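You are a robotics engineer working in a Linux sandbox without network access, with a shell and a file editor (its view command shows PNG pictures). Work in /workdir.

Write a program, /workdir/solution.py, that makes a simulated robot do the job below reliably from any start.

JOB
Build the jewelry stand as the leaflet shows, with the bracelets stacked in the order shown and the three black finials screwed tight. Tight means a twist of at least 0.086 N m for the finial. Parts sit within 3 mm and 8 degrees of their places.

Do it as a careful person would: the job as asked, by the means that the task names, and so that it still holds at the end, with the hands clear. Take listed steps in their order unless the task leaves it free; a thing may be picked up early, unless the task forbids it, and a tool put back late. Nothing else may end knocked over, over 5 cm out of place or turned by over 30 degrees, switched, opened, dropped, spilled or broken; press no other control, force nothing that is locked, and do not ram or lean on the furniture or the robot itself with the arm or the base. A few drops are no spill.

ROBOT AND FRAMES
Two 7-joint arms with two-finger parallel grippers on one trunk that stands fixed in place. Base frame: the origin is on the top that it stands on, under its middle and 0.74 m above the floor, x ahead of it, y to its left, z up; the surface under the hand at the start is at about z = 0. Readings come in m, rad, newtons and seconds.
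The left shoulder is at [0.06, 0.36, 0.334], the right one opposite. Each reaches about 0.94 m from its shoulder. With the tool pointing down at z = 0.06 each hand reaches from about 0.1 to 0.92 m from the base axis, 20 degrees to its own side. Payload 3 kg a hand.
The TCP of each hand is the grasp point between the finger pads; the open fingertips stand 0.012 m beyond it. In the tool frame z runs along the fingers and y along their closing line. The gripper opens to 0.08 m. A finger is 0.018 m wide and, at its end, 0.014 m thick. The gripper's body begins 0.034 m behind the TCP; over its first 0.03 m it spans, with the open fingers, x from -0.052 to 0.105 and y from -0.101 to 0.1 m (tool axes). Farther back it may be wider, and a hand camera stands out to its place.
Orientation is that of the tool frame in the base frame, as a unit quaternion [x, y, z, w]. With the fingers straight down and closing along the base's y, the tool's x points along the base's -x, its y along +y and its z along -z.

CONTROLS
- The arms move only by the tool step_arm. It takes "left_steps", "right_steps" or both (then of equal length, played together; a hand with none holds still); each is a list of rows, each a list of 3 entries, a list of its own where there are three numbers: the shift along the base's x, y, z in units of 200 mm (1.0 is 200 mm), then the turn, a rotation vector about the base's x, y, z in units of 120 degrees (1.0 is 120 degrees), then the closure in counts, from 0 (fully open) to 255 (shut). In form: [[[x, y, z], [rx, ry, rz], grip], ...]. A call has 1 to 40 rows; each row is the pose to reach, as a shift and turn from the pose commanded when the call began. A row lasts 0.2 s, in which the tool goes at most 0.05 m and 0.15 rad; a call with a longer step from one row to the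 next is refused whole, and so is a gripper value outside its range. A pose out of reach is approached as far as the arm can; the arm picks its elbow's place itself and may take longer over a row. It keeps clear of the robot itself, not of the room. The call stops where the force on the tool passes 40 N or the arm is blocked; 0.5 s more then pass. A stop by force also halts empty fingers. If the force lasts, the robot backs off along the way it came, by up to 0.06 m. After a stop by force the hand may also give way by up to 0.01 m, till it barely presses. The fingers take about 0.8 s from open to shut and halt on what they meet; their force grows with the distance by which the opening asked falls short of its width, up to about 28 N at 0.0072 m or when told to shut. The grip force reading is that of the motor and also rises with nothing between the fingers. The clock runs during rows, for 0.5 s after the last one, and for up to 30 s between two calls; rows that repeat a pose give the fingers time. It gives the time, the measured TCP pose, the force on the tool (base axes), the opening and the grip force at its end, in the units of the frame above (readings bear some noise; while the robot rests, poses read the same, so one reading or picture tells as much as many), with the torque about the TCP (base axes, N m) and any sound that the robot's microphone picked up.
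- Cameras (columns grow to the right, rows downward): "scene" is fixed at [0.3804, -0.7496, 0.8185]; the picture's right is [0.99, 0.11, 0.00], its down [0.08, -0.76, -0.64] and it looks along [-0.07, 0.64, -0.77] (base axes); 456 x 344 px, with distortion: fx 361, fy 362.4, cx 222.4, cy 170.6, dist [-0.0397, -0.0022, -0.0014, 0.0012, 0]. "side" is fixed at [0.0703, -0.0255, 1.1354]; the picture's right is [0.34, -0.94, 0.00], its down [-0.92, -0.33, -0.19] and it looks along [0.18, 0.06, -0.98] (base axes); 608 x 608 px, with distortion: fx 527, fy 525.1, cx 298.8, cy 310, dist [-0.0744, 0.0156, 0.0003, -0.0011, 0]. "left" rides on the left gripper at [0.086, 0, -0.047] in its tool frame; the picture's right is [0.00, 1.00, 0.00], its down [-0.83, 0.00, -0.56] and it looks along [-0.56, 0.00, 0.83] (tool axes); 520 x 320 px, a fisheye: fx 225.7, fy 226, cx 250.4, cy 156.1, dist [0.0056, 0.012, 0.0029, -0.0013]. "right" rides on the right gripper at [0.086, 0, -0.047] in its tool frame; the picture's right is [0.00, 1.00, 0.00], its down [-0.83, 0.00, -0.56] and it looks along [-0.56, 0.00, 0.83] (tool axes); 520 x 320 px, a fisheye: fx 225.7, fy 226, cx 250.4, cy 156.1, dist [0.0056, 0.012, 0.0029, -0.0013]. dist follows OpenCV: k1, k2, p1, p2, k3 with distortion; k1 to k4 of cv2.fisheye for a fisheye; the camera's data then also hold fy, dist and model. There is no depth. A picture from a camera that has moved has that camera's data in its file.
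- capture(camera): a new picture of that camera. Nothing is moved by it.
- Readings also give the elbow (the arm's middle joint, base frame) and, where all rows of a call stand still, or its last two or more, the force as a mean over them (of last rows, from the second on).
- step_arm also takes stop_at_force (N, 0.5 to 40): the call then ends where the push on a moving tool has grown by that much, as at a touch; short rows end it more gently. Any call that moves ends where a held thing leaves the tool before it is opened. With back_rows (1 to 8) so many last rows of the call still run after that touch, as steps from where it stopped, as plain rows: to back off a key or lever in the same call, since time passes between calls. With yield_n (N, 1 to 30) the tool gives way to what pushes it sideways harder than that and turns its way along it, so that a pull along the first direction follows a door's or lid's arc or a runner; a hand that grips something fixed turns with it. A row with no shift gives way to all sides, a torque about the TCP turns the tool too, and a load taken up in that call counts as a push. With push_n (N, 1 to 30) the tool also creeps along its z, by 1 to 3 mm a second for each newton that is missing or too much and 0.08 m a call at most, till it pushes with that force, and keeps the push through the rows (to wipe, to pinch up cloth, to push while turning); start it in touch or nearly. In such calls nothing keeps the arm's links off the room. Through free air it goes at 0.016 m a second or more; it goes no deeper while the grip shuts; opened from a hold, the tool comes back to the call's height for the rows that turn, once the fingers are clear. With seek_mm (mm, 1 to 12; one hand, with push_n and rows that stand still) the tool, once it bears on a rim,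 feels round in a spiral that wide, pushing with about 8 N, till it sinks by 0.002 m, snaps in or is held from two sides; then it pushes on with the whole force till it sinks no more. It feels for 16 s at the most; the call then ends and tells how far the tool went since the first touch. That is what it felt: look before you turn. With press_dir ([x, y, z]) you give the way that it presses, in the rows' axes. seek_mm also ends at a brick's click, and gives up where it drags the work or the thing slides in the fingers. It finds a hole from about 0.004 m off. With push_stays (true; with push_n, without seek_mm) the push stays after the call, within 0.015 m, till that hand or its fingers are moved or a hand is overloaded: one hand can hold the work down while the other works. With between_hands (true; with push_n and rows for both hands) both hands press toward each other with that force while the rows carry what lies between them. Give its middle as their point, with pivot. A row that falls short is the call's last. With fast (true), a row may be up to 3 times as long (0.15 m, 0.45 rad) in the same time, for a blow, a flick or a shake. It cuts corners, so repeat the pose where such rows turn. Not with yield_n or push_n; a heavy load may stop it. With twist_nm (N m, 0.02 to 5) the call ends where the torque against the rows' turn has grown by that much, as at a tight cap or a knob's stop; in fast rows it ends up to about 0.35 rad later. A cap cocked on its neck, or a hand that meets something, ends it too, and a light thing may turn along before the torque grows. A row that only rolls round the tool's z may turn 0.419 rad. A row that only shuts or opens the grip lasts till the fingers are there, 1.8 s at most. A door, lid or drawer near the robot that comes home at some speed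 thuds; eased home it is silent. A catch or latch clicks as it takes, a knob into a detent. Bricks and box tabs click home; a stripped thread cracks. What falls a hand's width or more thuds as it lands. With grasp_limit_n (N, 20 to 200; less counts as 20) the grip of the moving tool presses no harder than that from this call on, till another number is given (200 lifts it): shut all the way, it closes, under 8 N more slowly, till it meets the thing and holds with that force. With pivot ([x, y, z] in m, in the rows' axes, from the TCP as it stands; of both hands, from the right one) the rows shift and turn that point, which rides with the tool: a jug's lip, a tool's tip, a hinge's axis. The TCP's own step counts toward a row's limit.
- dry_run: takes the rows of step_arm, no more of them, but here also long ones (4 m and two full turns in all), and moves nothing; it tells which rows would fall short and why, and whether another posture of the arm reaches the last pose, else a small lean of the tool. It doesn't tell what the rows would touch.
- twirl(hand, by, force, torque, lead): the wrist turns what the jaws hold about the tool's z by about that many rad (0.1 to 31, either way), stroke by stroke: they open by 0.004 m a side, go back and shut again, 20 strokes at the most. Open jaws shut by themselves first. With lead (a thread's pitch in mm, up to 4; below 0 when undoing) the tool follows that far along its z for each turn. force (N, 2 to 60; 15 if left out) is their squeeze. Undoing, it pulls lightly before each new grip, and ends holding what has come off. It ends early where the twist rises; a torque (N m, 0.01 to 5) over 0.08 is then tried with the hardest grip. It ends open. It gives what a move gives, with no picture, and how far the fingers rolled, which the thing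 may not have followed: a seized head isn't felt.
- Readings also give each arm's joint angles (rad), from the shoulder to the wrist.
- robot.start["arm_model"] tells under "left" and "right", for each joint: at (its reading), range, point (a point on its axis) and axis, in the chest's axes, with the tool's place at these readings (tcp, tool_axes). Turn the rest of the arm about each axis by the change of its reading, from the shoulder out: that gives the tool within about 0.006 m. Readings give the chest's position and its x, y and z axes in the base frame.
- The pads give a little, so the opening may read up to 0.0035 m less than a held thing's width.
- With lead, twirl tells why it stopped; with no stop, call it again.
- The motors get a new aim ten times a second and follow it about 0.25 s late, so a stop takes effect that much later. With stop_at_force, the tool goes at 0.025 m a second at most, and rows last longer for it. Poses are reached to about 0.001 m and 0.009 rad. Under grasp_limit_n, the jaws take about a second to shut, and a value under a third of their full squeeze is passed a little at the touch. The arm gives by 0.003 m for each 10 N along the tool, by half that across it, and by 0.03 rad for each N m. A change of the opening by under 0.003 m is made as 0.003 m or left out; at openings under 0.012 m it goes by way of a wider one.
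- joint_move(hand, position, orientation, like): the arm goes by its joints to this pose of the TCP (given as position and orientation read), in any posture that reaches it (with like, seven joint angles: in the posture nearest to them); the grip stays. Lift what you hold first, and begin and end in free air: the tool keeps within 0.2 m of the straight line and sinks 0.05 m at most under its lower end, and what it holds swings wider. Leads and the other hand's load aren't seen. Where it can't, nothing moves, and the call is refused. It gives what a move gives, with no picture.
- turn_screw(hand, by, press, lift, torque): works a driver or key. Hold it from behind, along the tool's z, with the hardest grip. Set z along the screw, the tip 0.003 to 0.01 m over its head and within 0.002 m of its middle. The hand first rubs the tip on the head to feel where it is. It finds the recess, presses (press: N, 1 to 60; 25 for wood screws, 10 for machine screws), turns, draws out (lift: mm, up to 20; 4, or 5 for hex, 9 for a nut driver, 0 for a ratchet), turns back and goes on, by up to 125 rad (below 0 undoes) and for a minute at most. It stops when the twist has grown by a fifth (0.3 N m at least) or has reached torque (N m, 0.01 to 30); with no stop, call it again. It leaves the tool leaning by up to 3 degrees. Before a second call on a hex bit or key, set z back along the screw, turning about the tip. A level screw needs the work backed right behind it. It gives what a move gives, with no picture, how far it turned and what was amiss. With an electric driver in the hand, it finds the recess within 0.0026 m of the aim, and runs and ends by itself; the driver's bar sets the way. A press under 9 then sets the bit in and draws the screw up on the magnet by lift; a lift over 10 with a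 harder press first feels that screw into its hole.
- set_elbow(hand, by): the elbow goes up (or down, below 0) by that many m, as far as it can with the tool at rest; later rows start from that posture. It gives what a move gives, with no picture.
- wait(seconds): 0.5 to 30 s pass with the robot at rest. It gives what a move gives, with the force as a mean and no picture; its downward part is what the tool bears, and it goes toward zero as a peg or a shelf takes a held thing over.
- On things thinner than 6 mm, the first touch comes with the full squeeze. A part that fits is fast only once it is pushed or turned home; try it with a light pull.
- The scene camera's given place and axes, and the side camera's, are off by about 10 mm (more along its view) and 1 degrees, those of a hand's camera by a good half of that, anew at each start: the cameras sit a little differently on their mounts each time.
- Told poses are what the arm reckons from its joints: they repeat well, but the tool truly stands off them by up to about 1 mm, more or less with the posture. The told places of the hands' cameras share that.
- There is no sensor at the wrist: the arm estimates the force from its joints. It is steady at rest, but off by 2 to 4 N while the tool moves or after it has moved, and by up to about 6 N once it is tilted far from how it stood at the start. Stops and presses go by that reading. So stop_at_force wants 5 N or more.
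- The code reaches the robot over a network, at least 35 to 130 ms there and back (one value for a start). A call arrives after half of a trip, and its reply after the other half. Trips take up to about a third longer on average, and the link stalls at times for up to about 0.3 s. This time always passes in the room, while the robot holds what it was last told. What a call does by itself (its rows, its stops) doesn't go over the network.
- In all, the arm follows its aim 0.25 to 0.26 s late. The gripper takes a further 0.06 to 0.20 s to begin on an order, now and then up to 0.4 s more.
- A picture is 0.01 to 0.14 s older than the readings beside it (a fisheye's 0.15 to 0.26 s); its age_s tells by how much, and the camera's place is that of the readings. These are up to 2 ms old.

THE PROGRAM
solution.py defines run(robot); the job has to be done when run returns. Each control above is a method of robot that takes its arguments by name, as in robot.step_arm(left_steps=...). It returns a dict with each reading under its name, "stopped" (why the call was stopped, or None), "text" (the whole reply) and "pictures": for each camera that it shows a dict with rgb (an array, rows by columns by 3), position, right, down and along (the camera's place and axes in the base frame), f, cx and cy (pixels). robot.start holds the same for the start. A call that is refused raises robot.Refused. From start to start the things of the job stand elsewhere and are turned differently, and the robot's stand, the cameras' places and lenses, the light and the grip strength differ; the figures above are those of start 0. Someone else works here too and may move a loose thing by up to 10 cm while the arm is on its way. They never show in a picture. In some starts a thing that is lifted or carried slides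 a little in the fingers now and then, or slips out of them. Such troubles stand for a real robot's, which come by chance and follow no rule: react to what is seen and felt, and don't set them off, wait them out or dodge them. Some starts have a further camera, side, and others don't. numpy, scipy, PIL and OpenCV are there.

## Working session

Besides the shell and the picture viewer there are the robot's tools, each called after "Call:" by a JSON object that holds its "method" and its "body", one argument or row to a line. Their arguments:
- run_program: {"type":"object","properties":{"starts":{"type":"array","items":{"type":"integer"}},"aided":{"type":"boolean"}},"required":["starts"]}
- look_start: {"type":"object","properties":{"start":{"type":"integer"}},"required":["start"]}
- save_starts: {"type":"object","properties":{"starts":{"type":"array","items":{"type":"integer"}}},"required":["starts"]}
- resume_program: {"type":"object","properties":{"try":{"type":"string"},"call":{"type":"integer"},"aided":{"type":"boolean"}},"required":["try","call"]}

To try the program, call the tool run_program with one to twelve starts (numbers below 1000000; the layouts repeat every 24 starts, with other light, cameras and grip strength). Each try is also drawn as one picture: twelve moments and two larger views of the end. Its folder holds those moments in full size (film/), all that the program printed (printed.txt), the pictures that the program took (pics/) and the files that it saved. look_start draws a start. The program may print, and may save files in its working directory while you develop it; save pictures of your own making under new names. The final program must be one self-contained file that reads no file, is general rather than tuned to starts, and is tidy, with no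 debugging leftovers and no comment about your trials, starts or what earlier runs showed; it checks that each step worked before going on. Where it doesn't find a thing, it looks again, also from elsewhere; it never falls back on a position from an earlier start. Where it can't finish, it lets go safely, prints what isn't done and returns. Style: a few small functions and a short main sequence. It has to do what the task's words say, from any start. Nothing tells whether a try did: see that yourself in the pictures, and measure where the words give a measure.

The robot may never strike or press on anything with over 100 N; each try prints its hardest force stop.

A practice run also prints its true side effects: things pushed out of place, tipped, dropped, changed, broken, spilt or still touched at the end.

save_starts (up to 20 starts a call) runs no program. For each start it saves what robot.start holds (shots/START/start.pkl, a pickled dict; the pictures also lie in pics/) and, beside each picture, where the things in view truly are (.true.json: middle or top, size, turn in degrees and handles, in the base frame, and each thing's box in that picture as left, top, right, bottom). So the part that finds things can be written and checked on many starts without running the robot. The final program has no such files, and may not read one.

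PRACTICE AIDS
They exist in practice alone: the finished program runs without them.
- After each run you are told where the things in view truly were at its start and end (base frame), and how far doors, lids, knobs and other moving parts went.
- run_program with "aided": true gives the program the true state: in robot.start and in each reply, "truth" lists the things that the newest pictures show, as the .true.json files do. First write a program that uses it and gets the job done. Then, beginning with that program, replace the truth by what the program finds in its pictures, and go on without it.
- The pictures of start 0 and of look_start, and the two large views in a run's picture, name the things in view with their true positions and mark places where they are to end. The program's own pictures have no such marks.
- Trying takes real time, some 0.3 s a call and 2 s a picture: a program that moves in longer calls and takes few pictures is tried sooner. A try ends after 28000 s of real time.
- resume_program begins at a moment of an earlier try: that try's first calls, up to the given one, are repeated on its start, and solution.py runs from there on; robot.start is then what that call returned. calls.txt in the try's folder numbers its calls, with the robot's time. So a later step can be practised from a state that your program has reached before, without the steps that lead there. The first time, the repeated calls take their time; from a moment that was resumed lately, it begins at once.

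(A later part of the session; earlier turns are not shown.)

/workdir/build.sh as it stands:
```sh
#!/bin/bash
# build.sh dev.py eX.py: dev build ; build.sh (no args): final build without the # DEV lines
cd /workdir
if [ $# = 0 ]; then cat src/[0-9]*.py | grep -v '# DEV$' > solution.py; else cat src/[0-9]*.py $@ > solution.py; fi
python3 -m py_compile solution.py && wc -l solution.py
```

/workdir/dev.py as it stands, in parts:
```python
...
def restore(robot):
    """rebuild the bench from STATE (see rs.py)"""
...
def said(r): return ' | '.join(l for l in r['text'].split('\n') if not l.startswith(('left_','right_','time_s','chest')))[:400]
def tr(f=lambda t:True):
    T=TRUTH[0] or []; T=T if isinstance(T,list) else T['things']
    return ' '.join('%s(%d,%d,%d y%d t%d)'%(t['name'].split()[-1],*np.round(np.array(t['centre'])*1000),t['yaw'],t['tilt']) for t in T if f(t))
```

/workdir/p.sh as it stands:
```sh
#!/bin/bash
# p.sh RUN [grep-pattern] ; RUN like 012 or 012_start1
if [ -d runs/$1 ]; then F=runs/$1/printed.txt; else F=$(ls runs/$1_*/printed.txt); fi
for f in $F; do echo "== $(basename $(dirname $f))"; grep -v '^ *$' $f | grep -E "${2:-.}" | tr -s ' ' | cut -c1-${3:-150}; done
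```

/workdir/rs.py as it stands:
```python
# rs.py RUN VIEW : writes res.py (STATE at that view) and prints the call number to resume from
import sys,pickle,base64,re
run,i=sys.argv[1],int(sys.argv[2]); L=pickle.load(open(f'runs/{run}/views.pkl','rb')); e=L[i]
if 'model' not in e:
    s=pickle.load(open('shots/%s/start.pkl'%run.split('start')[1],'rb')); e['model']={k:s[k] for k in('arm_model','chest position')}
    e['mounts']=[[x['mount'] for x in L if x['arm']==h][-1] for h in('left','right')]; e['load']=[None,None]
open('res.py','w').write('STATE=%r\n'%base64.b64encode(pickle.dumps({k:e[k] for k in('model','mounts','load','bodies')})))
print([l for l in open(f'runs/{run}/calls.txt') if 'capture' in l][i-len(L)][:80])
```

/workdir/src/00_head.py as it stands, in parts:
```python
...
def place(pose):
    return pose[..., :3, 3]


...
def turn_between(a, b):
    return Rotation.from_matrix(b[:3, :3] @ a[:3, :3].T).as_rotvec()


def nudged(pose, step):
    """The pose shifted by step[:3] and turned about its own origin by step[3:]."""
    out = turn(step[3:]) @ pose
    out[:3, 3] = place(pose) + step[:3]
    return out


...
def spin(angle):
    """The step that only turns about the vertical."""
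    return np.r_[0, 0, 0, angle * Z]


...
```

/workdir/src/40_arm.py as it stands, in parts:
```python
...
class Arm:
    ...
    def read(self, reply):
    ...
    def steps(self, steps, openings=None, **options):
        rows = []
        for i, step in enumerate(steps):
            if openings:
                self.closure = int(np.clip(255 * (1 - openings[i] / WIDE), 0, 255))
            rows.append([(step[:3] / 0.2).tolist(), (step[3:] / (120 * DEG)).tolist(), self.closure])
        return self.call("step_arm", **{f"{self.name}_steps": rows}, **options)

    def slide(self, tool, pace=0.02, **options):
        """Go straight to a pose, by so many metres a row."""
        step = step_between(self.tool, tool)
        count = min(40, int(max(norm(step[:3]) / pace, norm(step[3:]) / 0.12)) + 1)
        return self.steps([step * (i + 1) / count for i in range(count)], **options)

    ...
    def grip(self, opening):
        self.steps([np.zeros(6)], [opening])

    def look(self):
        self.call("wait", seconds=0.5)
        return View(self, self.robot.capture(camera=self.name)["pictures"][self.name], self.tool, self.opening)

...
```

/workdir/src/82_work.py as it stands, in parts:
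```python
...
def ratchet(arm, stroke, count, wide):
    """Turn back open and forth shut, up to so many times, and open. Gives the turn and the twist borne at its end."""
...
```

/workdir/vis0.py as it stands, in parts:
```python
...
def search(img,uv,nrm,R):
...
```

Call:
{"method": "run_program", "body": {
  "starts": [56,59,60,61,62,65,66,67,68,69,70,71]
}}

```text
start 56: the program ran to its end; ended at 1765 s after 927 calls; force stops 0; side effects: none; picture: runs/027_start56/film.png
truly, at the start (base frame, m): marble base middle [0.268, 0.204, 0.026], turned -102.0 degrees; bracelet column middle [0.402, -0.01, 0.042], turned 86.0 degrees; resin bracelet middle [0.081, -0.159, 0.008], turned 117.0 degrees; resin bracelet middle [0.205, -0.012, 0.014], turned -171.0 degrees; resin bracelet middle [0.283, -0.119, 0.014], turned -21.0 degrees; ring cone middle [0.416, 0.354, 0.035], turned 109.0 degrees; ring cone middle [0.396, 0.246, 0.035], turned -72.0 degrees; earring cup middle [0.416, 0.172, 0.015], turned 169.0 degrees; tall brass post middle [0.391, 0.455, 0.111], turned -90.0 degrees; necklace bar middle [0.445, 0.573, 0.015], turned -92.0 degrees; medium brass post middle [0.391, 0.51, 0.091], turned -90.0 degrees; necklace bar middle [0.267, 0.571, 0.015], turned 174.0 degrees; short brass post middle [0.391, 0.4, 0.071], turned -90.0 degrees; necklace bar middle [0.155, 0.49, 0.014], turned 25.0 degrees; finial middle [0.26, 0.642, 0.012], turned -116.0 degrees; finial middle [0.44, 0.487, 0.018], turned -3.0 degrees
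truly, at the end (base frame, m): marble base middle [0.268, 0.204, 0.026], turned -102.0 degrees; bracelet column middle [0.26, 0.296, 0.06], turned 179.0 degrees; resin bracelet middle [0.261, 0.297, 0.032], turned 66.0 degrees; resin bracelet middle [0.261, 0.295, 0.048], turned 101.0 degrees; resin bracelet middle [0.26, 0.295, 0.064], turned 10.0 degrees; ring cone middle [0.229, 0.175, 0.053], turned 180.0 degrees; ring cone middle [0.239, 0.222, 0.053], turned -16.0 degrees; earring cup middle [0.219, 0.114, 0.027], turned 97.0 degrees; tall brass post middle [0.333, 0.282, 0.129], turned -100.0 degrees; necklace bar middle [0.296, 0.106, 0.143], turned 75.0 degrees; medium brass post middle [0.315, 0.194, 0.109], turned 78.0 degrees; necklace bar middle [0.315, 0.194, 0.183], turned 78.0 degrees; short brass post middle [0.296, 0.106, 0.089], turned 170.0 degrees; necklace bar middle [0.334, 0.282, 0.223], turned 77.0 degrees; finial middle [0.315, 0.194, 0.195], turned -170.0 degrees; finial middle [0.296, 0.106, 0.155], turned -128.0 degrees

start 59: the program ran to its end; ended at 1633 s after 918 calls; force stops 0; side effects: none; picture: runs/027_start59/film.png
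truly, at the start (base frame, m): marble base middle [0.346, -0.1, 0.026], turned -90.0 degrees; bracelet column middle [0.441, -0.288, 0.042], turned 105.0 degrees; resin bracelet middle [0.286, -0.43, 0.014], turned -90.0 degrees; resin bracelet middle [0.257, -0.322, 0.014], turned 44.0 degrees; resin bracelet middle [0.46, -0.401, 0.014], turned 151.0 degrees; ring cone middle [0.467, 0.039, 0.035], turned -55.0 degrees; ring cone middle [0.462, -0.215, 0.035], turned 113.0 degrees; earring cup middle [0.467, -0.142, 0.015], turned -93.0 degrees; tall brass post middle [0.441, 0.155, 0.111], turned -90.0 degrees; necklace bar middle [0.237, 0.03, 0.015], turned 105.0 degrees; medium brass post middle [0.441, 0.21, 0.091], turned -90.0 degrees; necklace bar middle [0.334, 0.153, 0.023], turned -90.0 degrees; short brass post middle [0.441, 0.1, 0.071], turned -90.0 degrees; necklace bar middle [0.226, 0.208, 0.017], turned -40.0 degrees; finial middle [0.364, 0.256, 0.018], turned 115.0 degrees; finial middle [0.38, 0.132, 0.018], turned 151.0 degrees
truly, at the end (base frame, m): marble base middle [0.346, -0.1, 0.026], turned -90.0 degrees; bracelet column middle [0.321, -0.012, 0.06], turned 81.0 degrees; resin bracelet middle [0.321, -0.012, 0.032], turned -1.0 degrees; resin bracelet middle [0.32, -0.013, 0.048], turned 32.0 degrees; resin bracelet middle [0.322, -0.012, 0.064], turned -88.0 degrees; ring cone middle [0.314, -0.136, 0.053], turned 36.0 degrees; ring cone middle [0.314, -0.088, 0.053], turned 114.0 degrees; earring cup middle [0.318, -0.198, 0.027], turned -30.0 degrees; tall brass post middle [0.394, -0.01, 0.129], turned -3.0 degrees; necklace bar middle [0.394, -0.01, 0.223], turned 91.0 degrees; medium brass post middle [0.394, -0.1, 0.109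], turned -88.0 degrees; necklace bar middle [0.394, -0.1, 0.183], turned -92.0 degrees; short brass post middle [0.394, -0.19, 0.089], turned -87.0 degrees; necklace bar middle [0.394, -0.19, 0.143], turned 89.0 degrees; finial middle [0.394, -0.01, 0.235], turned -48.0 degrees; finial middle [0.394, -0.1, 0.195], turned 2.0 degrees

start 60: the program ran to its end; ended at 1700 s after 941 calls; force stops 0; side effects: none; picture: runs/027_start60/film.png
truly, at the start (base frame, m): marble base middle [0.346, -0.05, 0.026], turned -90.0 degrees; bracelet column middle [0.469, -0.248, 0.042], turned 75.0 degrees; resin bracelet middle [0.189, -0.339, 0.012], turned 79.0 degrees; resin bracelet middle [0.286, -0.265, 0.014], turned -90.0 degrees; resin bracelet middle [0.283, -0.478, 0.011], turned 77.0 degrees; ring cone middle [0.466, 0.05, 0.035], turned -90.0 degrees; ring cone middle [0.359, 0.122, 0.035], turned 151.0 degrees; earring cup middle [0.464, -0.125, 0.015], turned -90.0 degrees; tall brass post middle [0.441, 0.205, 0.111], turned -90.0 degrees; necklace bar middle [0.207, -0.014, 0.013], turned -98.0 degrees; medium brass post middle [0.441, 0.26, 0.091], turned -90.0 degrees; necklace bar middle [0.354, 0.224, 0.023], turned -55.0 degrees; short brass post middle [0.441, 0.15, 0.071], turned -90.0 degrees; necklace bar middle [0.469, 0.347, 0.015], turned -64.0 degrees; finial middle [0.21, 0.099, 0.016], turned -46.0 degrees; finial middle [0.378, 0.389, 0.012], turned 131.0 degrees
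truly, at the end (base frame, m): marble base middle [0.347, -0.05, 0.026], turned -90.0 degrees; bracelet column middle [0.321, 0.038, 0.06], turned 91.0 degrees; resin bracelet middle [0.321, 0.037, 0.032], turned 20.0 degrees; resin bracelet middle [0.32, 0.037, 0.048], turned -108.0 degrees; resin bracelet middle [0.322, 0.038, 0.064], turned -40.0 degrees; ring cone middle [0.315, -0.086, 0.053], turned -134.0 degrees; ring cone middle [0.315, -0.038, 0.053], turned -161.0 degrees; earring cup middle [0.319, -0.148, 0.027], turned -58.0 degrees; tall brass post middle [0.394, 0.04, 0.129], turned -87.0 degrees; necklace bar middle [0.395, 0.04, 0.223], turned 89.0 degrees; medium brass post middle [0.394, -0.05, 0.109], turned -178.0 degrees; necklace bar middle [0.395, -0.05, 0.183], turned -92.0 degrees; short brass post middle [0.394, -0.14, 0.089], turned -88.0 degrees; necklace bar middle [0.394, -0.14, 0.143], turned -92.0 degrees; finial middle [0.394, -0.05, 0.195], turned 37.0 degrees; finial middle [0.394, -0.14, 0.155], turned 13.0 degrees

start 61: the program ran to its end; ended at 1594 s after 830 calls; force stops 0; side effects: none; picture: runs/027_start61/film.png
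truly, at the start (base frame, m): marble base middle [0.346, 0.05, 0.026], turned -90.0 degrees; bracelet column middle [0.467, -0.128, 0.042], turned -109.0 degrees; resin bracelet middle [0.126, -0.152, 0.008], turned -31.0 degrees; resin bracelet middle [0.25, -0.304, 0.014], turned -105.0 degrees; resin bracelet middle [0.455, -0.346, 0.014], turned -78.0 degrees; ring cone middle [0.48, 0.17, 0.035], turned -17.0 degrees; ring cone middle [0.458, 0.041, 0.035], turned 127.0 degrees; earring cup middle [0.464, -0.025, 0.015], turned -90.0 degrees; tall brass post middle [0.441, 0.305, 0.111], turned -90.0 degrees; necklace bar middle [0.235, 0.316, 0.019], turned -58.0 degrees; medium brass post middle [0.441, 0.36, 0.091], turned -90.0 degrees; necklace bar middle [0.306, 0.29, 0.023], turned -90.0 degrees; short brass post middle [0.441, 0.25, 0.071], turned -90.0 degrees; necklace bar middle [0.379, 0.317, 0.022], turned 130.0 degrees; finial middle [0.398, 0.484, 0.012], turned -86.0 degrees; finial middle [0.317, 0.447, 0.018], turned -126.0 degrees
truly, at the end (base frame, m): marble base middle [0.346, 0.05, 0.026], turned -90.0 degrees; bracelet column middle [0.32, 0.138, 0.06], turned -64.0 degrees; resin bracelet middle [0.321, 0.137, 0.032], turned 178.0 degrees; resin bracelet middle [0.321, 0.138, 0.048], turned 137.0 degrees; resin bracelet middle [0.321, 0.139, 0.064], turned 68.0 degrees; ring cone middle [0.314, 0.062, 0.053], turned -43.0 degrees; ring cone middle [0.314, 0.014, 0.053], turned 79.0 degrees; earring cup middle [0.318, -0.047, 0.027], turned -16.0 degrees; tall brass post middle [0.394, 0.14, 0.129], turned 90.0 degrees; necklace bar middle [0.395, 0.14, 0.223], turned 90.0 degrees; medium brass post middle [0.394, 0.05, 0.109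], turned -179.0 degrees; necklace bar middle [0.394, 0.05, 0.183], turned -90.0 degrees; short brass post middle [0.394, -0.04, 0.089], turned -177.0 degrees; necklace bar middle [0.394, -0.04, 0.143], turned -90.0 degrees; finial middle [0.394, -0.04, 0.155], turned -65.0 degrees; finial middle [0.394, 0.14, 0.235], turned 146.0 degrees

start 62: the program ran to its end; ended at 1789 s after 1028 calls; force stops 0; side effects: none; picture: runs/027_start62/film.png
truly, at the start (base frame, m): marble base middle [0.346, 0.05, 0.026], turned -90.0 degrees; bracelet column middle [0.4, -0.145, 0.042], turned -62.0 degrees; resin bracelet middle [0.172, -0.223, 0.008], turned 98.0 degrees; resin bracelet middle [0.286, -0.165, 0.014], turned -90.0 degrees; resin bracelet middle [0.481, -0.257, 0.014], turned -108.0 degrees; ring cone middle [0.466, 0.15, 0.035], turned -90.0 degrees; ring cone middle [0.471, 0.069, 0.035], turned -91.0 degrees; earring cup middle [0.464, -0.025, 0.015], turned -90.0 degrees; tall brass post middle [0.441, 0.305, 0.111], turned -90.0 degrees; necklace bar middle [0.216, 0.283, 0.017], turned 62.0 degrees; medium brass post middle [0.441, 0.36, 0.091], turned -90.0 degrees; necklace bar middle [0.306, 0.29, 0.023], turned -90.0 degrees; short brass post middle [0.441, 0.25, 0.071], turned -90.0 degrees; necklace bar middle [0.502, 0.395, 0.014], turned 65.0 degrees; finial middle [0.226, 0.12, 0.018], turned -107.0 degrees; finial middle [0.339, 0.504, 0.012], turned 37.0 degrees
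truly, at the end (base frame, m): marble base middle [0.346, 0.05, 0.026], turned -90.0 degrees; bracelet column middle [0.32, 0.139, 0.06], turned 177.0 degrees; resin bracelet middle [0.319, 0.139, 0.032], turned 69.0 degrees; resin bracelet middle [0.32, 0.138, 0.048], turned -76.0 degrees; resin bracelet middle [0.321, 0.138, 0.064], turned -105.0 degrees; ring cone middle [0.314, 0.062, 0.053], turned -104.0 degrees; ring cone middle [0.315, 0.014, 0.053], turned -137.0 degrees; earring cup middle [0.319, -0.047, 0.027], turned -47.0 degrees; tall brass post middle [0.394, 0.14, 0.129], turned -88.0 degrees; necklace bar middle [0.394, 0.14, 0.223], turned 89.0 degrees; medium brass post middle [0.394, 0.05, 0.109], turned -178.0 degrees; necklace bar middle [0.394, 0.05, 0.183], turned 89.0 degrees; short brass post middle [0.394, -0.04, 0.089], turned -177.0 degrees; necklace bar middle [0.394, -0.04, 0.143], turned -90.0 degrees; finial middle [0.394, 0.05, 0.195], turned -37.0 degrees; finial middle [0.394, -0.04, 0.155], turned -128.0 degrees

start 65: the program ran to its end; ended at 1913 s after 1016 calls; force stops 0; side effects: none; picture: runs/027_start65/film.png
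truly, at the start (base frame, m): marble base middle [0.346, 0.05, 0.026], turned -90.0 degrees; bracelet column middle [0.365, -0.172, 0.042], turned 36.0 degrees; resin bracelet middle [0.286, -0.28, 0.014], turned -90.0 degrees; resin bracelet middle [0.217, -0.176, 0.014], turned 71.0 degrees; resin bracelet middle [0.481, -0.31, 0.014], turned 81.0 degrees; ring cone middle [0.476, 0.113, 0.035], turned -104.0 degrees; ring cone middle [0.466, 0.054, 0.035], turned -143.0 degrees; earring cup middle [0.464, -0.025, 0.015], turned -90.0 degrees; tall brass post middle [0.441, 0.305, 0.111], turned -90.0 degrees; necklace bar middle [0.229, 0.235, 0.015], turned -2.0 degrees; medium brass post middle [0.441, 0.36, 0.091], turned -90.0 degrees; necklace bar middle [0.258, 0.47, 0.013], turned 156.0 degrees; short brass post middle [0.441, 0.25, 0.071], turned -90.0 degrees; necklace bar middle [0.38, 0.361, 0.02], turned -116.0 degrees; finial middle [0.2, 0.333, 0.012], turned -15.0 degrees; finial middle [0.243, 0.081, 0.018], turned 111.0 degrees
truly, at the end (base frame, m): marble base middle [0.346, 0.05, 0.026], turned -90.0 degrees; bracelet column middle [0.32, 0.138, 0.06], turned -83.0 degrees; resin bracelet middle [0.32, 0.138, 0.032], turned 118.0 degrees; resin bracelet middle [0.319, 0.137, 0.048], turned -78.0 degrees; resin bracelet middle [0.32, 0.138, 0.064], turned 66.0 degrees; ring cone middle [0.314, 0.014, 0.053], turned -152.0 degrees; ring cone middle [0.314, 0.062, 0.053], turned 142.0 degrees; earring cup middle [0.318, -0.047, 0.027], turned -33.0 degrees; tall brass post middle [0.394, 0.14, 0.129], turned -179.0 degrees; necklace bar middle [0.394, 0.05, 0.183], turned -90.0 degrees; medium brass post middle [0.394, 0.05, 0.109],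 turned 178.0 degrees; necklace bar middle [0.394, 0.14, 0.223], turned 91.0 degrees; short brass post middle [0.394, -0.04, 0.089], turned -178.0 degrees; necklace bar middle [0.394, -0.04, 0.143], turned 88.0 degrees; finial middle [0.394, 0.14, 0.235], turned -114.0 degrees; finial middle [0.394, 0.05, 0.195], turned 171.0 degrees

start 66: the program ran to its end; ended at 1720 s after 964 calls; force stops 0; side effects: none; picture: runs/027_start66/film.png
truly, at the start (base frame, m): marble base middle [0.346, 0.15, 0.026], turned -90.0 degrees; bracelet column middle [0.409, -0.069, 0.042], turned -52.0 degrees; resin bracelet middle [0.286, -0.18, 0.014], turned -90.0 degrees; resin bracelet middle [0.144, -0.138, 0.008], turned 38.0 degrees; resin bracelet middle [0.455, -0.208, 0.014], turned -160.0 degrees; ring cone middle [0.399, 0.342, 0.035], turned 18.0 degrees; ring cone middle [0.485, 0.018, 0.035], turned -173.0 degrees; earring cup middle [0.464, 0.075, 0.015], turned -90.0 degrees; tall brass post middle [0.441, 0.405, 0.111], turned -90.0 degrees; necklace bar middle [0.221, 0.318, 0.015], turned 87.0 degrees; medium brass post middle [0.441, 0.46, 0.091], turned -90.0 degrees; necklace bar middle [0.337, 0.559, 0.014], turned 87.0 degrees; short brass post middle [0.441, 0.35, 0.071], turned -90.0 degrees; necklace bar middle [0.314, 0.406, 0.015], turned -169.0 degrees; finial middle [0.432, 0.511, 0.018], turned -136.0 degrees; finial middle [0.209, 0.491, 0.016], turned 79.0 degrees
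truly, at the end (base frame, m): marble base middle [0.35, 0.149, 0.026], turned -91.0 degrees; bracelet column middle [0.325, 0.238, 0.06], turned 5.0 degrees; resin bracelet middle [0.323, 0.238, 0.032], turned -65.0 degrees; resin bracelet middle [0.325, 0.238, 0.048], turned 37.0 degrees; resin bracelet middle [0.326, 0.239, 0.064], turned 90.0 degrees; ring cone middle [0.318, 0.114, 0.053], turned 77.0 degrees; ring cone middle [0.318, 0.161, 0.053], turned 173.0 degrees; earring cup middle [0.321, 0.051, 0.027], turned -118.0 degrees; tall brass post middle [0.399, 0.239, 0.129], turned -90.0 degrees; necklace bar middle [0.399, 0.239, 0.223], turned -91.0 degrees; medium brass post middle [0.398, 0.148, 0.109], turned 0.0 degrees; necklace bar middle [0.397, 0.058, 0.143], turned -95.0 degrees; short brass post middle [0.397, 0.058, 0.089], turned 180.0 degrees; necklace bar middle [0.398, 0.148, 0.183], turned 86.0 degrees; finial middle [0.398, 0.148, 0.195], turned -164.0 degrees; finial middle [0.399, 0.239, 0.235], turned 42.0 degrees

start 67: the program ran to its end; ended at 1647 s after 853 calls; force stops 0; side effects: none; picture: runs/027_start67/film.png
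truly, at the start (base frame, m): marble base middle [0.346, 0.0, 0.026], turned -90.0 degrees; bracelet column middle [0.469, -0.179, 0.042], turned -96.0 degrees; resin bracelet middle [0.191, -0.349, 0.012], turned 74.0 degrees; resin bracelet middle [0.12, -0.217, 0.008], turned -65.0 degrees; resin bracelet middle [0.486, -0.298, 0.014], turned -5.0 degrees; ring cone middle [0.455, 0.093, 0.035], turned 158.0 degrees; ring cone middle [0.466, 0.03, 0.035], turned -90.0 degrees; earring cup middle [0.466, -0.047, 0.015], turned 9.0 degrees; tall brass post middle [0.441, 0.255, 0.111], turned -90.0 degrees; necklace bar middle [0.23, 0.212, 0.015], turned -135.0 degrees; medium brass post middle [0.441, 0.31, 0.091], turned -90.0 degrees; necklace bar middle [0.28, 0.434, 0.009], turned 179.0 degrees; short brass post middle [0.441, 0.2, 0.071], turned -90.0 degrees; necklace bar middle [0.356, 0.24, 0.023], turned -90.0 degrees; finial middle [0.199, 0.334, 0.012], turned -52.0 degrees; finial middle [0.313, 0.302, 0.018], turned 174.0 degrees
truly, at the end (base frame, m): marble base middle [0.346, 0.0, 0.026], turned -90.0 degrees; bracelet column middle [0.32, 0.089, 0.06], turned -12.0 degrees; resin bracelet middle [0.319, 0.089, 0.032], turned 152.0 degrees; resin bracelet middle [0.321, 0.088, 0.048], turned 92.0 degrees; resin bracelet middle [0.321, 0.088, 0.064], turned -19.0 degrees; ring cone middle [0.314, 0.012, 0.053], turned 127.0 degrees; ring cone middle [0.314, -0.036, 0.053], turned -153.0 degrees; earring cup middle [0.318, -0.098, 0.027], turned 27.0 degrees; tall brass post middle [0.394, 0.091, 0.129], turned 90.0 degrees; necklace bar middle [0.394, 0.091, 0.223], turned -90.0 degrees; medium brass post middle [0.394, 0.0, 0.109], turned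 -179.0 degrees; necklace bar middle [0.394, 0.0, 0.183], turned 91.0 degrees; short brass post middle [0.394, -0.09, 0.089], turned -178.0 degrees; necklace bar middle [0.394, -0.09, 0.143], turned -93.0 degrees; finial middle [0.394, 0.091, 0.235], turned -129.0 degrees; finial middle [0.394, 0.0, 0.195], turned 157.0 degrees

start 68: the program ran to its end; ended at 1561 s after 824 calls; force stops 0; side effects: none; picture: runs/027_start68/film.png
truly, at the start (base frame, m): marble base middle [0.346, 0.15, 0.026], turned -90.0 degrees; bracelet column middle [0.471, -0.01, 0.042], turned -86.0 degrees; resin bracelet middle [0.269, -0.17, 0.014], turned -117.0 degrees; resin bracelet middle [0.286, -0.065, 0.014], turned -90.0 degrees; resin bracelet middle [0.438, -0.161, 0.014], turned -157.0 degrees; ring cone middle [0.398, 0.319, 0.035], turned -168.0 degrees; ring cone middle [0.402, 0.371, 0.035], turned -61.0 degrees; earring cup middle [0.462, 0.126, 0.015], turned -7.0 degrees; tall brass post middle [0.441, 0.405, 0.111], turned -90.0 degrees; necklace bar middle [0.309, 0.549, 0.015], turned -9.0 degrees; medium brass post middle [0.441, 0.46, 0.091], turned -90.0 degrees; necklace bar middle [0.306, 0.39, 0.023], turned -90.0 degrees; short brass post middle [0.441, 0.35, 0.071], turned -90.0 degrees; necklace bar middle [0.493, 0.528, 0.015], turned 37.0 degrees; finial middle [0.204, 0.461, 0.012], turned -52.0 degrees; finial middle [0.227, 0.604, 0.012], turned 160.0 degrees
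truly, at the end (base frame, m): marble base middle [0.346, 0.15, 0.026], turned -90.0 degrees; bracelet column middle [0.32, 0.238, 0.06], turned 97.0 degrees; resin bracelet middle [0.32, 0.238, 0.032], turned -88.0 degrees; resin bracelet middle [0.32, 0.238, 0.048], turned -63.0 degrees; resin bracelet middle [0.32, 0.239, 0.064], turned -140.0 degrees; ring cone middle [0.314, 0.162, 0.053], turned -107.0 degrees; ring cone middle [0.314, 0.114, 0.053], turned 53.0 degrees; earring cup middle [0.318, 0.052, 0.027], turned -70.0 degrees; tall brass post middle [0.394, 0.24, 0.129], turned 93.0 degrees; necklace bar middle [0.394, 0.15, 0.183], turned -89.0 degrees; medium brass post middle [0.394, 0.15, 0.109], turned 3.0 degrees; necklace bar middle [0.394, 0.24, 0.223], turned 90.0 degrees; short brass post middle [0.394, 0.06, 0.089], turned 3.0 degrees; necklace bar middle [0.394, 0.06, 0.143], turned 89.0 degrees; finial middle [0.394, 0.24, 0.235], turned 157.0 degrees; finial middle [0.394, 0.15, 0.195], turned 47.0 degrees

start 69: the program ran to its end; ended at 1524 s after 833 calls; force stops 0; side effects: none; picture: runs/027_start69/film.png
truly, at the start (base frame, m): marble base middle [0.322, 0.131, 0.026], turned -101.0 degrees; bracelet column middle [0.472, -0.058, 0.042], turned -91.0 degrees; resin bracelet middle [0.197, -0.225, 0.012], turned 41.0 degrees; resin bracelet middle [0.131, -0.11, 0.008], turned -9.0 degrees; resin bracelet middle [0.406, -0.188, 0.014], turned -21.0 degrees; ring cone middle [0.473, 0.225, 0.035], turned -176.0 degrees; ring cone middle [0.364, -0.064, 0.035], turned -83.0 degrees; earring cup middle [0.464, 0.075, 0.015], turned -90.0 degrees; tall brass post middle [0.441, 0.405, 0.111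], turned -90.0 degrees; necklace bar middle [0.217, 0.455, 0.015], turned -111.0 degrees; medium brass post middle [0.441, 0.46, 0.091], turned -90.0 degrees; necklace bar middle [0.342, 0.554, 0.014], turned 11.0 degrees; short brass post middle [0.441, 0.35, 0.071], turned -90.0 degrees; necklace bar middle [0.329, 0.435, 0.022], turned -145.0 degrees; finial middle [0.476, 0.422, 0.018], turned -78.0 degrees; finial middle [0.205, 0.586, 0.012], turned 41.0 degrees
truly, at the end (base frame, m): marble base middle [0.322, 0.131, 0.026], turned -101.0 degrees; bracelet column middle [0.314, 0.222, 0.06], turned -25.0 degrees; resin bracelet middle [0.314, 0.222, 0.032], turned 27.0 degrees; resin bracelet middle [0.314, 0.222, 0.048], turned -17.0 degrees; resin bracelet middle [0.315, 0.223, 0.064], turned -16.0 degrees; ring cone middle [0.284, 0.102, 0.053], turned 85.0 degrees; ring cone middle [0.293, 0.149, 0.053], turned -169.0 degrees; earring cup middle [0.276, 0.04, 0.027], turned -165.0 degrees; tall brass post middle [0.387, 0.21, 0.129], turned -104.0 degrees; necklace bar middle [0.387, 0.21, 0.223], turned 81.0 degrees; medium brass post middle [0.369, 0.122, 0.109], turned -9.0 degrees; necklace bar middle [0.352, 0.034, 0.143], turned -102.0 degrees; short brass post middle [0.352, 0.033, 0.089], turned -9.0 degrees; necklace bar middle [0.369, 0.122, 0.183], turned -103.0 degrees; finial middle [0.369, 0.122, 0.195], turned 166.0 degrees; finial middle [0.387, 0.21, 0.235], turned -107.0 degrees

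start 70: the program ran to its end; ended at 1656 s after 865 calls; force stops 0; side effects: none; picture: runs/027_start70/film.png
truly, at the start (base frame, m): marble base middle [0.346, -0.05, 0.026], turned -90.0 degrees; bracelet column middle [0.47, -0.265, 0.042], turned 171.0 degrees; resin bracelet middle [0.234, -0.399, 0.014], turned -119.0 degrees; resin bracelet middle [0.266, -0.264, 0.014], turned -150.0 degrees; resin bracelet middle [0.403, -0.4, 0.014], turned 79.0 degrees; ring cone middle [0.478, -0.049, 0.035], turned 23.0 degrees; ring cone middle [0.481, -0.185, 0.035], turned 140.0 degrees; earring cup middle [0.469, 0.03, 0.015], turned 13.0 degrees; tall brass post middle [0.441, 0.205, 0.111], turned -90.0 degrees; necklace bar middle [0.427, 0.346, 0.015], turned 99.0 degrees; medium brass post middle [0.441, 0.26, 0.091], turned -90.0 degrees; necklace bar middle [0.321, 0.213, 0.023], turned 103.0 degrees; short brass post middle [0.441, 0.15, 0.071], turned -90.0 degrees; necklace bar middle [0.223, 0.301, 0.015], turned -142.0 degrees; finial middle [0.488, 0.206, 0.018], turned -22.0 degrees; finial middle [0.288, 0.405, 0.012], turned -92.0 degrees
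truly, at the end (base frame, m): marble base middle [0.346, -0.05, 0.026], turned -90.0 degrees; bracelet column middle [0.32, 0.038, 0.06], turned -100.0 degrees; resin bracelet middle [0.32, 0.038, 0.032], turned 171.0 degrees; resin bracelet middle [0.321, 0.039, 0.048], turned 176.0 degrees; resin bracelet middle [0.32, 0.038, 0.064], turned 125.0 degrees; ring cone middle [0.314, -0.038, 0.053], turned 82.0 degrees; ring cone middle [0.314, -0.086, 0.053], turned -55.0 degrees; earring cup middle [0.319, -0.148, 0.027], turned 41.0 degrees; tall brass post middle [0.394, 0.04, 0.129], turned -89.0 degrees; necklace bar middle [0.394, -0.14, 0.143], turned 88.0 degrees; medium brass post middle [0.394, -0.05, 0.109], turned -179.0 degrees; necklace bar middle [0.394, -0.05, 0.183], turned -91.0 degrees; short brass post middle [0.394, -0.14, 0.089], turned -88.0 degrees; necklace bar middle [0.395, 0.04, 0.223], turned 90.0 degrees; finial middle [0.394, -0.14, 0.155], turned 47.0 degrees; finial middle [0.394, -0.05, 0.195], turned -172.0 degrees

start 71: the program ran to its end; ended at 1801 s after 948 calls; force stops 0; side effects: none; picture: runs/027_start71/film.png
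truly, at the start (base frame, m): marble base middle [0.296, 0.0, 0.026], turned -90.0 degrees; bracelet column middle [0.328, -0.218, 0.042], turned 146.0 degrees; resin bracelet middle [0.206, -0.319, 0.014], turned -180.0 degrees; resin bracelet middle [0.236, -0.215, 0.014], turned -90.0 degrees; resin bracelet middle [0.428, -0.312, 0.014], turned 178.0 degrees; ring cone middle [0.423, 0.074, 0.035], turned -97.0 degrees; ring cone middle [0.416, 0.03, 0.035], turned -90.0 degrees; earring cup middle [0.415, -0.107, 0.015], turned -102.0 degrees; tall brass post middle [0.391, 0.255, 0.111], turned -90.0 degrees; necklace bar middle [0.252, 0.262, 0.015], turned 178.0 degrees; medium brass post middle [0.391, 0.31, 0.091], turned -90.0 degrees; necklace bar middle [0.269, 0.388, 0.015], turned 89.0 degrees; short brass post middle [0.391, 0.2, 0.071], turned -90.0 degrees; necklace bar middle [0.151, 0.145, 0.014], turned -173.0 degrees; finial middle [0.195, 0.059, 0.018], turned 82.0 degrees; finial middle [0.151, 0.216, 0.012], turned -173.0 degrees
truly, at the end (base frame, m): marble base middle [0.296, 0.001, 0.026], turned -90.0 degrees; bracelet column middle [0.27, 0.089, 0.06], turned 179.0 degrees; resin bracelet middle [0.27, 0.09, 0.032], turned 91.0 degrees; resin bracelet middle [0.27, 0.087, 0.048], turned 104.0 degrees; resin bracelet middle [0.27, 0.089, 0.064], turned -122.0 degrees; ring cone middle [0.264, -0.036, 0.053], turned -171.0 degrees; ring cone middle [0.264, 0.012, 0.053], turned -179.0 degrees; earring cup middle [0.268, -0.097, 0.027], turned -30.0 degrees; tall brass post middle [0.344, 0.09, 0.129], turned -89.0 degrees; necklace bar middle [0.343, 0.09, 0.223], turned -90.0 degrees; medium brass post middle [0.344, 0.001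, 0.109], turned 177.0 degrees; necklace bar middle [0.344, 0.001, 0.183], turned 90.0 degrees; short brass post middle [0.344, -0.089, 0.089], turned -178.0 degrees; necklace bar middle [0.344, -0.09, 0.143], turned -90.0 degrees; finial middle [0.344, 0.09, 0.235], turned 130.0 degrees; finial middle [0.344, 0.001, 0.195], turned 139.0 degrees
```

```bash
cd /workdir; rm -rf good027; cp -r src good027; ./p.sh 027 'Trying|Not done|Traceback|!! short|##' 230 | sed 's/[a-z]* joints allow a turn[^|]*|//' | cut -c1-130 | uniq -c | head -70; grep -c screw runs/027_*/printed.txt | cut -d: -f2 | tr '\n' ' '; grep -h 'screw' runs/027_*/printed.txt | grep -o '[-0-9.]*s .*' | awk 'NF>7' | cut -c1-200
```

```text
      1 == 027_start56
      1  ## right step_arm t176 v28 right hand out of reach, approached as far as the arm can: row 11 (row 11: the arm is stretched; short
      1 Trying again: the fingers met something on their way down to the cone.
      1 Trying again: the bar has moved.
      1 == 027_start59
      1  ## right step_arm t297 v49  stopped in row 8 (right hand): the held thing left the tool; the commanded pose is now the measured o
      1 Trying again: the red bracelet slipped out of the fingers.
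      1  ## right step_arm t440 v70  stopped in row 9 (right hand): the held thing left the tool; the commanded pose is now the measured o
      1 Trying again: the yellow bracelet slipped out of the fingers.
      1 == 027_start60
      1 == 027_start61
      1 == 027_start62
      1 Trying again: the finial has moved.
      1 Trying again: the finial is not where it was.
      1 == 027_start65
      1 Trying again: the tall post slipped out of the fingers.
      1 Trying again: the bar slipped out of the fingers.
      1 Trying again: the fingers met something on their way down to the finial.
      1 == 027_start66
      1  ## right step_arm t422 v63  stopped in row 10 (right hand): the held thing left the tool; the commanded pose is now the measured 
      1 Trying again: the teal bracelet slipped out of the fingers.
      1 == 027_start67
      1 == 027_start68
      1 == 027_start69
      1 Trying again: the bar slipped out of the fingers.
      1 == 027_start70
      1 Trying again: the yellow bracelet is not where it was.
      1 == 027_start71
3 3 3 3 3 3 3 3 3 3 3 3 -0.01s 0.17s 0.28s 0.25* 0.29* screw 1.0 0.21
0.15s 0.05s 0.11* 0.09* 0.12* 0.10* 0.11* 0.07* 0.12* 0.07* 0.08* 0.13* 0.11* screw 1.5 -0.00
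0.16s 0.13s 0.04* 0.16* 0.13* screw 1.5 0.21
-0.07s 0.27s 0.37s 0.12* 0.22* screw 1.0 -0.39
0.08s 0.06s 0.03* 0.11* 0.11* screw 1.5 -0.00
0.09s 0.09s 0.08* 0.11* 0.08* 0.07* 0.09* 0.10* 0.08* 0.09* 0.11* 0.10* 0.09* 0.09* 0.11* 0.09* 0.09* 0.04* 0.07* 0.10* 0.11* 0.12* screw 1.5 -0.00
0.17s 0.14s 0.10* 0.13* 0.14* screw 1.5 0.21
```

```bash
cd /workdir && cat > sc.py <<'E'
import glob,re,sys,numpy as np
for f in sorted(sum([glob.glob(f'runs/{r}_*/printed.txt') for r in sys.argv[1:]],[])):
    o=[]
    for l in open(f):
        m=re.match(r'finial (left|right)',l)
        if m: arm=m[1][0]
        m=re.search(r'gripped .*\] (\S+) ',l)
        if m: w=float(m[1])*1000
        m=re.search(r'peck left (\S+)',l)
        if m: pk=float(m[1])
        if 'screw' in l:
            v=[float(x) for x in re.findall(r'([-0-9.]+)\*',l)]; o.append('%s p%3.0f w%.1f k%4.1f %.2f(%d)'%(arm,float(l.split()[-1])*57.3,w,pk,np.mean(v),len(v)))
    print(f[5:16],' | '.join(o))
E
python3 sc.py 026 027
```

```text
026_start24 l p -0 w22.4 k-0.4 0.20(3) | l p 44 w22.7 k-0.5 0.15(3)
026_start25 r p -0 w23.0 k-0.4 0.20(2) | l p 12 w22.8 k-0.5 0.33(2) | l p-12 w22.3 k-0.8 0.38(2)
026_start26 
026_start27 l p -0 w22.6 k-0.2 0.27(2) | l p -0 w22.2 k 0.2 0.23(2) | l p 22 w23.2 k 0.5 0.17(2)
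026_start28 l p 12 w22.4 k 0.9 0.33(2) | l p 33 w23.0 k-0.1 0.17(2) | l p -0 w22.6 k 0.4 0.15(2)
026_start29 l p -0 w22.1 k 3.2 0.28(2) | l p 12 w20.0 k-0.3 0.27(2) | l p -0 w22.4 k-0.3 0.27(2)
026_start30 r p -0 w22.9 k-1.1 0.22(2) | r p 12 w22.6 k-0.7 0.12(2) | l p 44 w22.6 k-0.9 0.12(2)
026_start31 l p 12 w22.3 k-0.4 0.33(2) | l p -0 w22.3 k-0.7 0.35(2) | l p 22 w22.3 k-0.8 0.33(2)
026_start33 l p 33 w22.4 k-0.2 0.32(2) | l p 22 w22.4 k-0.4 0.36(2) | l p-22 w22.4 k-0.2 0.30(2)
026_start34 l p -0 w22.6 k-0.8 0.24(2) | l p -0 w22.2 k-1.9 0.27(2) | r p 22 w22.6 k-1.1 0.30(2)
026_start39 r p-22 w22.6 k-0.2 0.15(2) | l p -0 w22.6 k-1.1 0.23(2) | l p 33 w22.8 k-1.2 0.02(22)
026_start40 r p-12 w22.3 k-0.4 0.43(2) | l p -0 w22.8 k-0.6 0.20(2) | l p 33 w22.6 k-0.7 0.34(2)
027_start56 l p -0 w22.9 k-1.3 0.23(2) | l p -0 w22.8 k-0.6 0.23(2) | l p 12 w22.4 k-0.4 0.27(2)
027_start59 l p 12 w22.6 k-0.4 0.29(2) | l p -0 w22.6 k-2.5 0.23(2) | l p -0 w22.3 k-2.5 0.10(11)
027_start60 l p 12 w22.4 k-0.2 0.11(3) | r p -0 w23.2 k-0.1 0.20(2) | l p -0 w22.4 k-0.2 0.22(2)
027_start61 l p -0 w22.7 k-1.5 0.14(2) | l p -0 w22.4 k-1.2 0.21(2) | l p 12 w22.7 k-1.6 0.15(2)
027_start62 l p 13 w23.0 k-0.8 0.27(2) | r p -0 w22.3 k-0.8 0.24(2) | l p -0 w22.7 k-1.0 0.24(2)
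027_start65 l p -0 w23.2 k-0.5 0.15(2) | r p-22 w22.4 k-0.8 0.17(2) | l p 44 w23.2 k-0.6 0.17(2)
027_start66 l p -0 w22.6 k-1.3 0.22(2) | l p -0 w22.6 k-1.3 0.08(3) | l p -0 w22.6 k-0.1 0.09(20)
027_start67 l p -0 w22.4 k 0.2 0.26(2) | l p 22 w22.4 k 0.8 0.25(2) | l p 44 w22.8 k-0.4 0.28(2)
027_start68 l p -0 w23.0 k-0.9 0.21(2) | l p 12 w23.0 k-1.6 0.20(2) | l p -0 w23.1 k-1.1 0.15(2)
027_start69 l p -0 w22.7 k-1.1 0.29(2) | l p -0 w22.7 k-1.1 0.26(2) | l p 12 w22.5 k-0.9 0.12(3)
027_start70 l p -0 w22.1 k-1.3 0.30(2) | l p 22 w22.4 k-1.2 0.29(2) | l p-11 w22.4 k-1.1 0.24(2)
027_start71 r p-22 w22.8 k 0.0 0.46(2) | r p-12 w22.4 k-0.7 0.41(2) | r p-12 w22.4 k-0.1 0.33(2)
```

```bash
cd /workdir && grep -n -B3 'screw' runs/027_start66/printed.txt | grep carrier; grep -B3 screw runs/027_start60/printed.txt | grep carrier; cat > e7.py <<'E'
@wrap
def run(robot):
    bench=restore(robot); arm=bench.arms[0]; arm.load=None; wide=.031
    def yaw():
        arm.look(); return tr(lambda t:'finial' in t['name'] or 'post' in t['name'])
    print(place(arm.tool),arm.opening,yaw()); start=arm.tool
    for k in range(3): print('ratchet',ratchet(arm,.6,1,wide))
    print(yaw())
    for shut in (0,1):
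        for lim in (.05,.1,.15,.2,.3,.4,.5,.7):
            arm.grip(wide); arm.slide(nudged(start,spin(.6))); arm.slide(nudged(start,spin(.5)))
            if shut: arm.grip(0)
            t0=arm.twist; r=arm.steps([spin(-.05*k) for k in range(1,11)],twist_nm=lim)
            print(shut,lim,'turned %.2f'%(.5-turn_between(start,arm.tool)[2]),'before %.2f after %.2f'%(t0,arm.twist),r['left_grip_force'],(r['stopped'] or '')[:110])
    arm.grip(wide); print(yaw())
    r=robot.twirl(hand='left',by=.4,torque=.2,force=60); print(said(r)); arm.read(r); print(yaw())
E
python3 - <<'E'
L=[l.split() for l in open('/workdir/runs/027_start66/calls.txt') if l[0].isdigit()]
caps=[i for i,l in enumerate(L) if 'capture' in l]; i=caps[-1]
j=next(k for k in range(i,len(L)) if 'joint_move' in L[k]); print(L[i],L[j-8:j+1])
E
```

```text
165-  carrier fit 0.57 [ 3.93 -0.75  0.  ] v158
173-  carrier fit 0.55 [ 3.89 -0.26 -0.  ] v166
187-  carrier fit 0.65 [ 4.22 -0.97  0.  ] v181
  carrier fit 0.65 [ 0.73 -1.23 -0.  ] v133
  carrier fit 0.63 [ 0.63 -1.44  0.  ] v148
  carrier fit 0.69 [ 1.06 -0.28  0.  ] v167
['868', '1476.2', 's', 'capture'] [['933', '1665.5', 's', 'step_arm'], ['934', '1666.5', 's', 'step_arm'], ['935', '1669.2', 's', 'step_arm'], ['936', '1670.2', 's', 'step_arm'], ['937', '1672.8', 's', 'step_arm'], ['938', '1674.3', 's', 'step_arm'], ['939', '1676.4', 's', 'step_arm'], ['940', '1678.0', 's', 'step_arm'], ['941', '1680.6', 's', 'joint_move']]
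```

```bash
cd /workdir && python3 rs.py 027_start66 182 && ./build.sh dev.py res.py e7.py
```

```text
868 1476.2 s capture

1831 solution.py
```

Call:
{"method": "resume_program", "body": {
  "try": "027_start66",
  "call": 936,
  "aided": true
}}

```text
start 66: the program ran to its end; ended at 1794 s after 89 calls; force stops 0; side effects: none; picture: runs/028_start66/film.png
truly, at the start (base frame, m): marble base middle [0.346, 0.15, 0.026], turned -90.0 degrees; bracelet column middle [0.409, -0.069, 0.042], turned -52.0 degrees; resin bracelet middle [0.286, -0.18, 0.014], turned -90.0 degrees; resin bracelet middle [0.144, -0.138, 0.008], turned 38.0 degrees; resin bracelet middle [0.455, -0.208, 0.014], turned -160.0 degrees; ring cone middle [0.399, 0.342, 0.035], turned 18.0 degrees; ring cone middle [0.485, 0.018, 0.035], turned -173.0 degrees; earring cup middle [0.464, 0.075, 0.015], turned -90.0 degrees; tall brass post middle [0.441, 0.405, 0.111], turned -90.0 degrees; necklace bar middle [0.221, 0.318, 0.015], turned 87.0 degrees; medium brass post middle [0.441, 0.46, 0.091], turned -90.0 degrees; necklace bar middle [0.337, 0.559, 0.014], turned 87.0 degrees; short brass post middle [0.441, 0.35, 0.071], turned -90.0 degrees; necklace bar middle [0.314, 0.406, 0.015], turned -169.0 degrees; finial middle [0.432, 0.511, 0.018], turned -136.0 degrees; finial middle [0.209, 0.491, 0.016], turned 79.0 degrees
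truly, at the end (base frame, m): marble base middle [0.35, 0.149, 0.026], turned -91.0 degrees; bracelet column middle [0.325, 0.238, 0.06], turned 5.0 degrees; resin bracelet middle [0.323, 0.238, 0.032], turned -65.0 degrees; resin bracelet middle [0.325, 0.239, 0.048], turned 37.0 degrees; resin bracelet middle [0.326, 0.239, 0.064], turned 90.0 degrees; ring cone middle [0.318, 0.114, 0.053], turned 77.0 degrees; ring cone middle [0.318, 0.161, 0.053], turned 173.0 degrees; earring cup middle [0.321, 0.051, 0.027], turned -118.0 degrees; tall brass post middle [0.399, 0.238, 0.129], turned -92.0 degrees; necklace bar middle [0.399, 0.238, 0.223], turned -96.0 degrees; medium brass post middle [0.398, 0.148, 0.109], turned -4.0 degrees; necklace bar middle [0.397, 0.058, 0.143], turned -98.0 degrees; short brass post middle [0.397, 0.058, 0.089], turned 177.0 degrees; necklace bar middle [0.398, 0.148, 0.183], turned 80.0 degrees; finial middle [0.398, 0.148, 0.195], turned -170.0 degrees; finial middle [0.399, 0.238, 0.235], turned 39.0 degrees
```

```bash
cd /workdir && ./p.sh 028_start66 . 330 | sed 's/post(39[78][^)]*)//g'
```

```text
== 028_start66
[0.4 0.24 0.25] 0.0307 post(399,238,129 y-94 t0)   finial(398,148,195 y-170 t0) finial(399,238,235 y38 t0)
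ratchet (0.6, 0.1)
ratchet (0.6, 0.12000000000000001)
ratchet (0.6, 0.11000000000000001)
post(399,238,129 y-94 t0)   finial(398,148,195 y-170 t0) finial(399,238,235 y38 t0)
0 0.05 turned 0.12 before -0.22 after -0.06 0.0 stopped in row 4 (left hand): the torque grew by the amount asked; the commanded pose is now the measured one
0 0.1 turned 0.50 before -0.13 after -0.06 0.1 
0 0.15 turned 0.50 before -0.09 after -0.31 0.0 
0 0.2 turned 0.51 before 0.04 after -0.10 0.0 
0 0.3 turned 0.50 before -0.13 after -0.21 0.1 
0 0.4 turned 0.50 before -0.31 after -0.15 0.0 
0 0.5 turned 0.50 before -0.08 after -0.23 0.0 
0 0.7 turned 0.50 before -0.22 after -0.26 0.0 
1 0.05 turned 0.01 before -0.16 after -0.23 23.0 stopped in row 2 (left hand): the torque grew by the amount asked; the commanded pose is now the measured one
1 0.1 turned 0.05 before -0.17 after -0.16 22.9 stopped in row 3 (left hand): the torque grew by the amount asked; the commanded pose is now the measured one
1 0.15 turned 0.04 before -0.25 after -0.21 23.2 stopped in row 3 (left hand): the torque grew by the amount asked; the commanded pose is now the measured one
1 0.2 turned 0.05 before -0.31 after -0.28 23.3 stopped in row 3 (left hand): the torque grew by the amount asked; the commanded pose is now the measured one
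1 0.3 turned 0.12 before -0.22 after -0.08 22.5 stopped in row 4 (left hand): the torque grew by the amount asked; the commanded pose is now the measured one
1 0.4 turned 0.23 before -0.29 after -0.09 23.3 stopped in row 6 (left hand): the torque grew by the amount asked; the commanded pose is now the measured one
1 0.5 turned 0.30 before -0.28 after -0.02 22.4 stopped in row 7 (left hand): the torque grew by the amount asked; the commanded pose is now the measured one
1 0.7 turned 0.50 before -0.29 after 0.09 22.6 
post(399,238,129 y-94 t0)   finial(398,148,195 y-170 t0) finial(399,238,235 y37 t0)
fingers rolled: 0.227 | strokes: 2 | stopped: the twist at the wrist rose to the torque asked for
post(399,238,129 y-92 t0)   finial(398,148,195 y-170 t0) finial(399,238,235 y39 t0)
real 273 s cpu 3 s views 4
```

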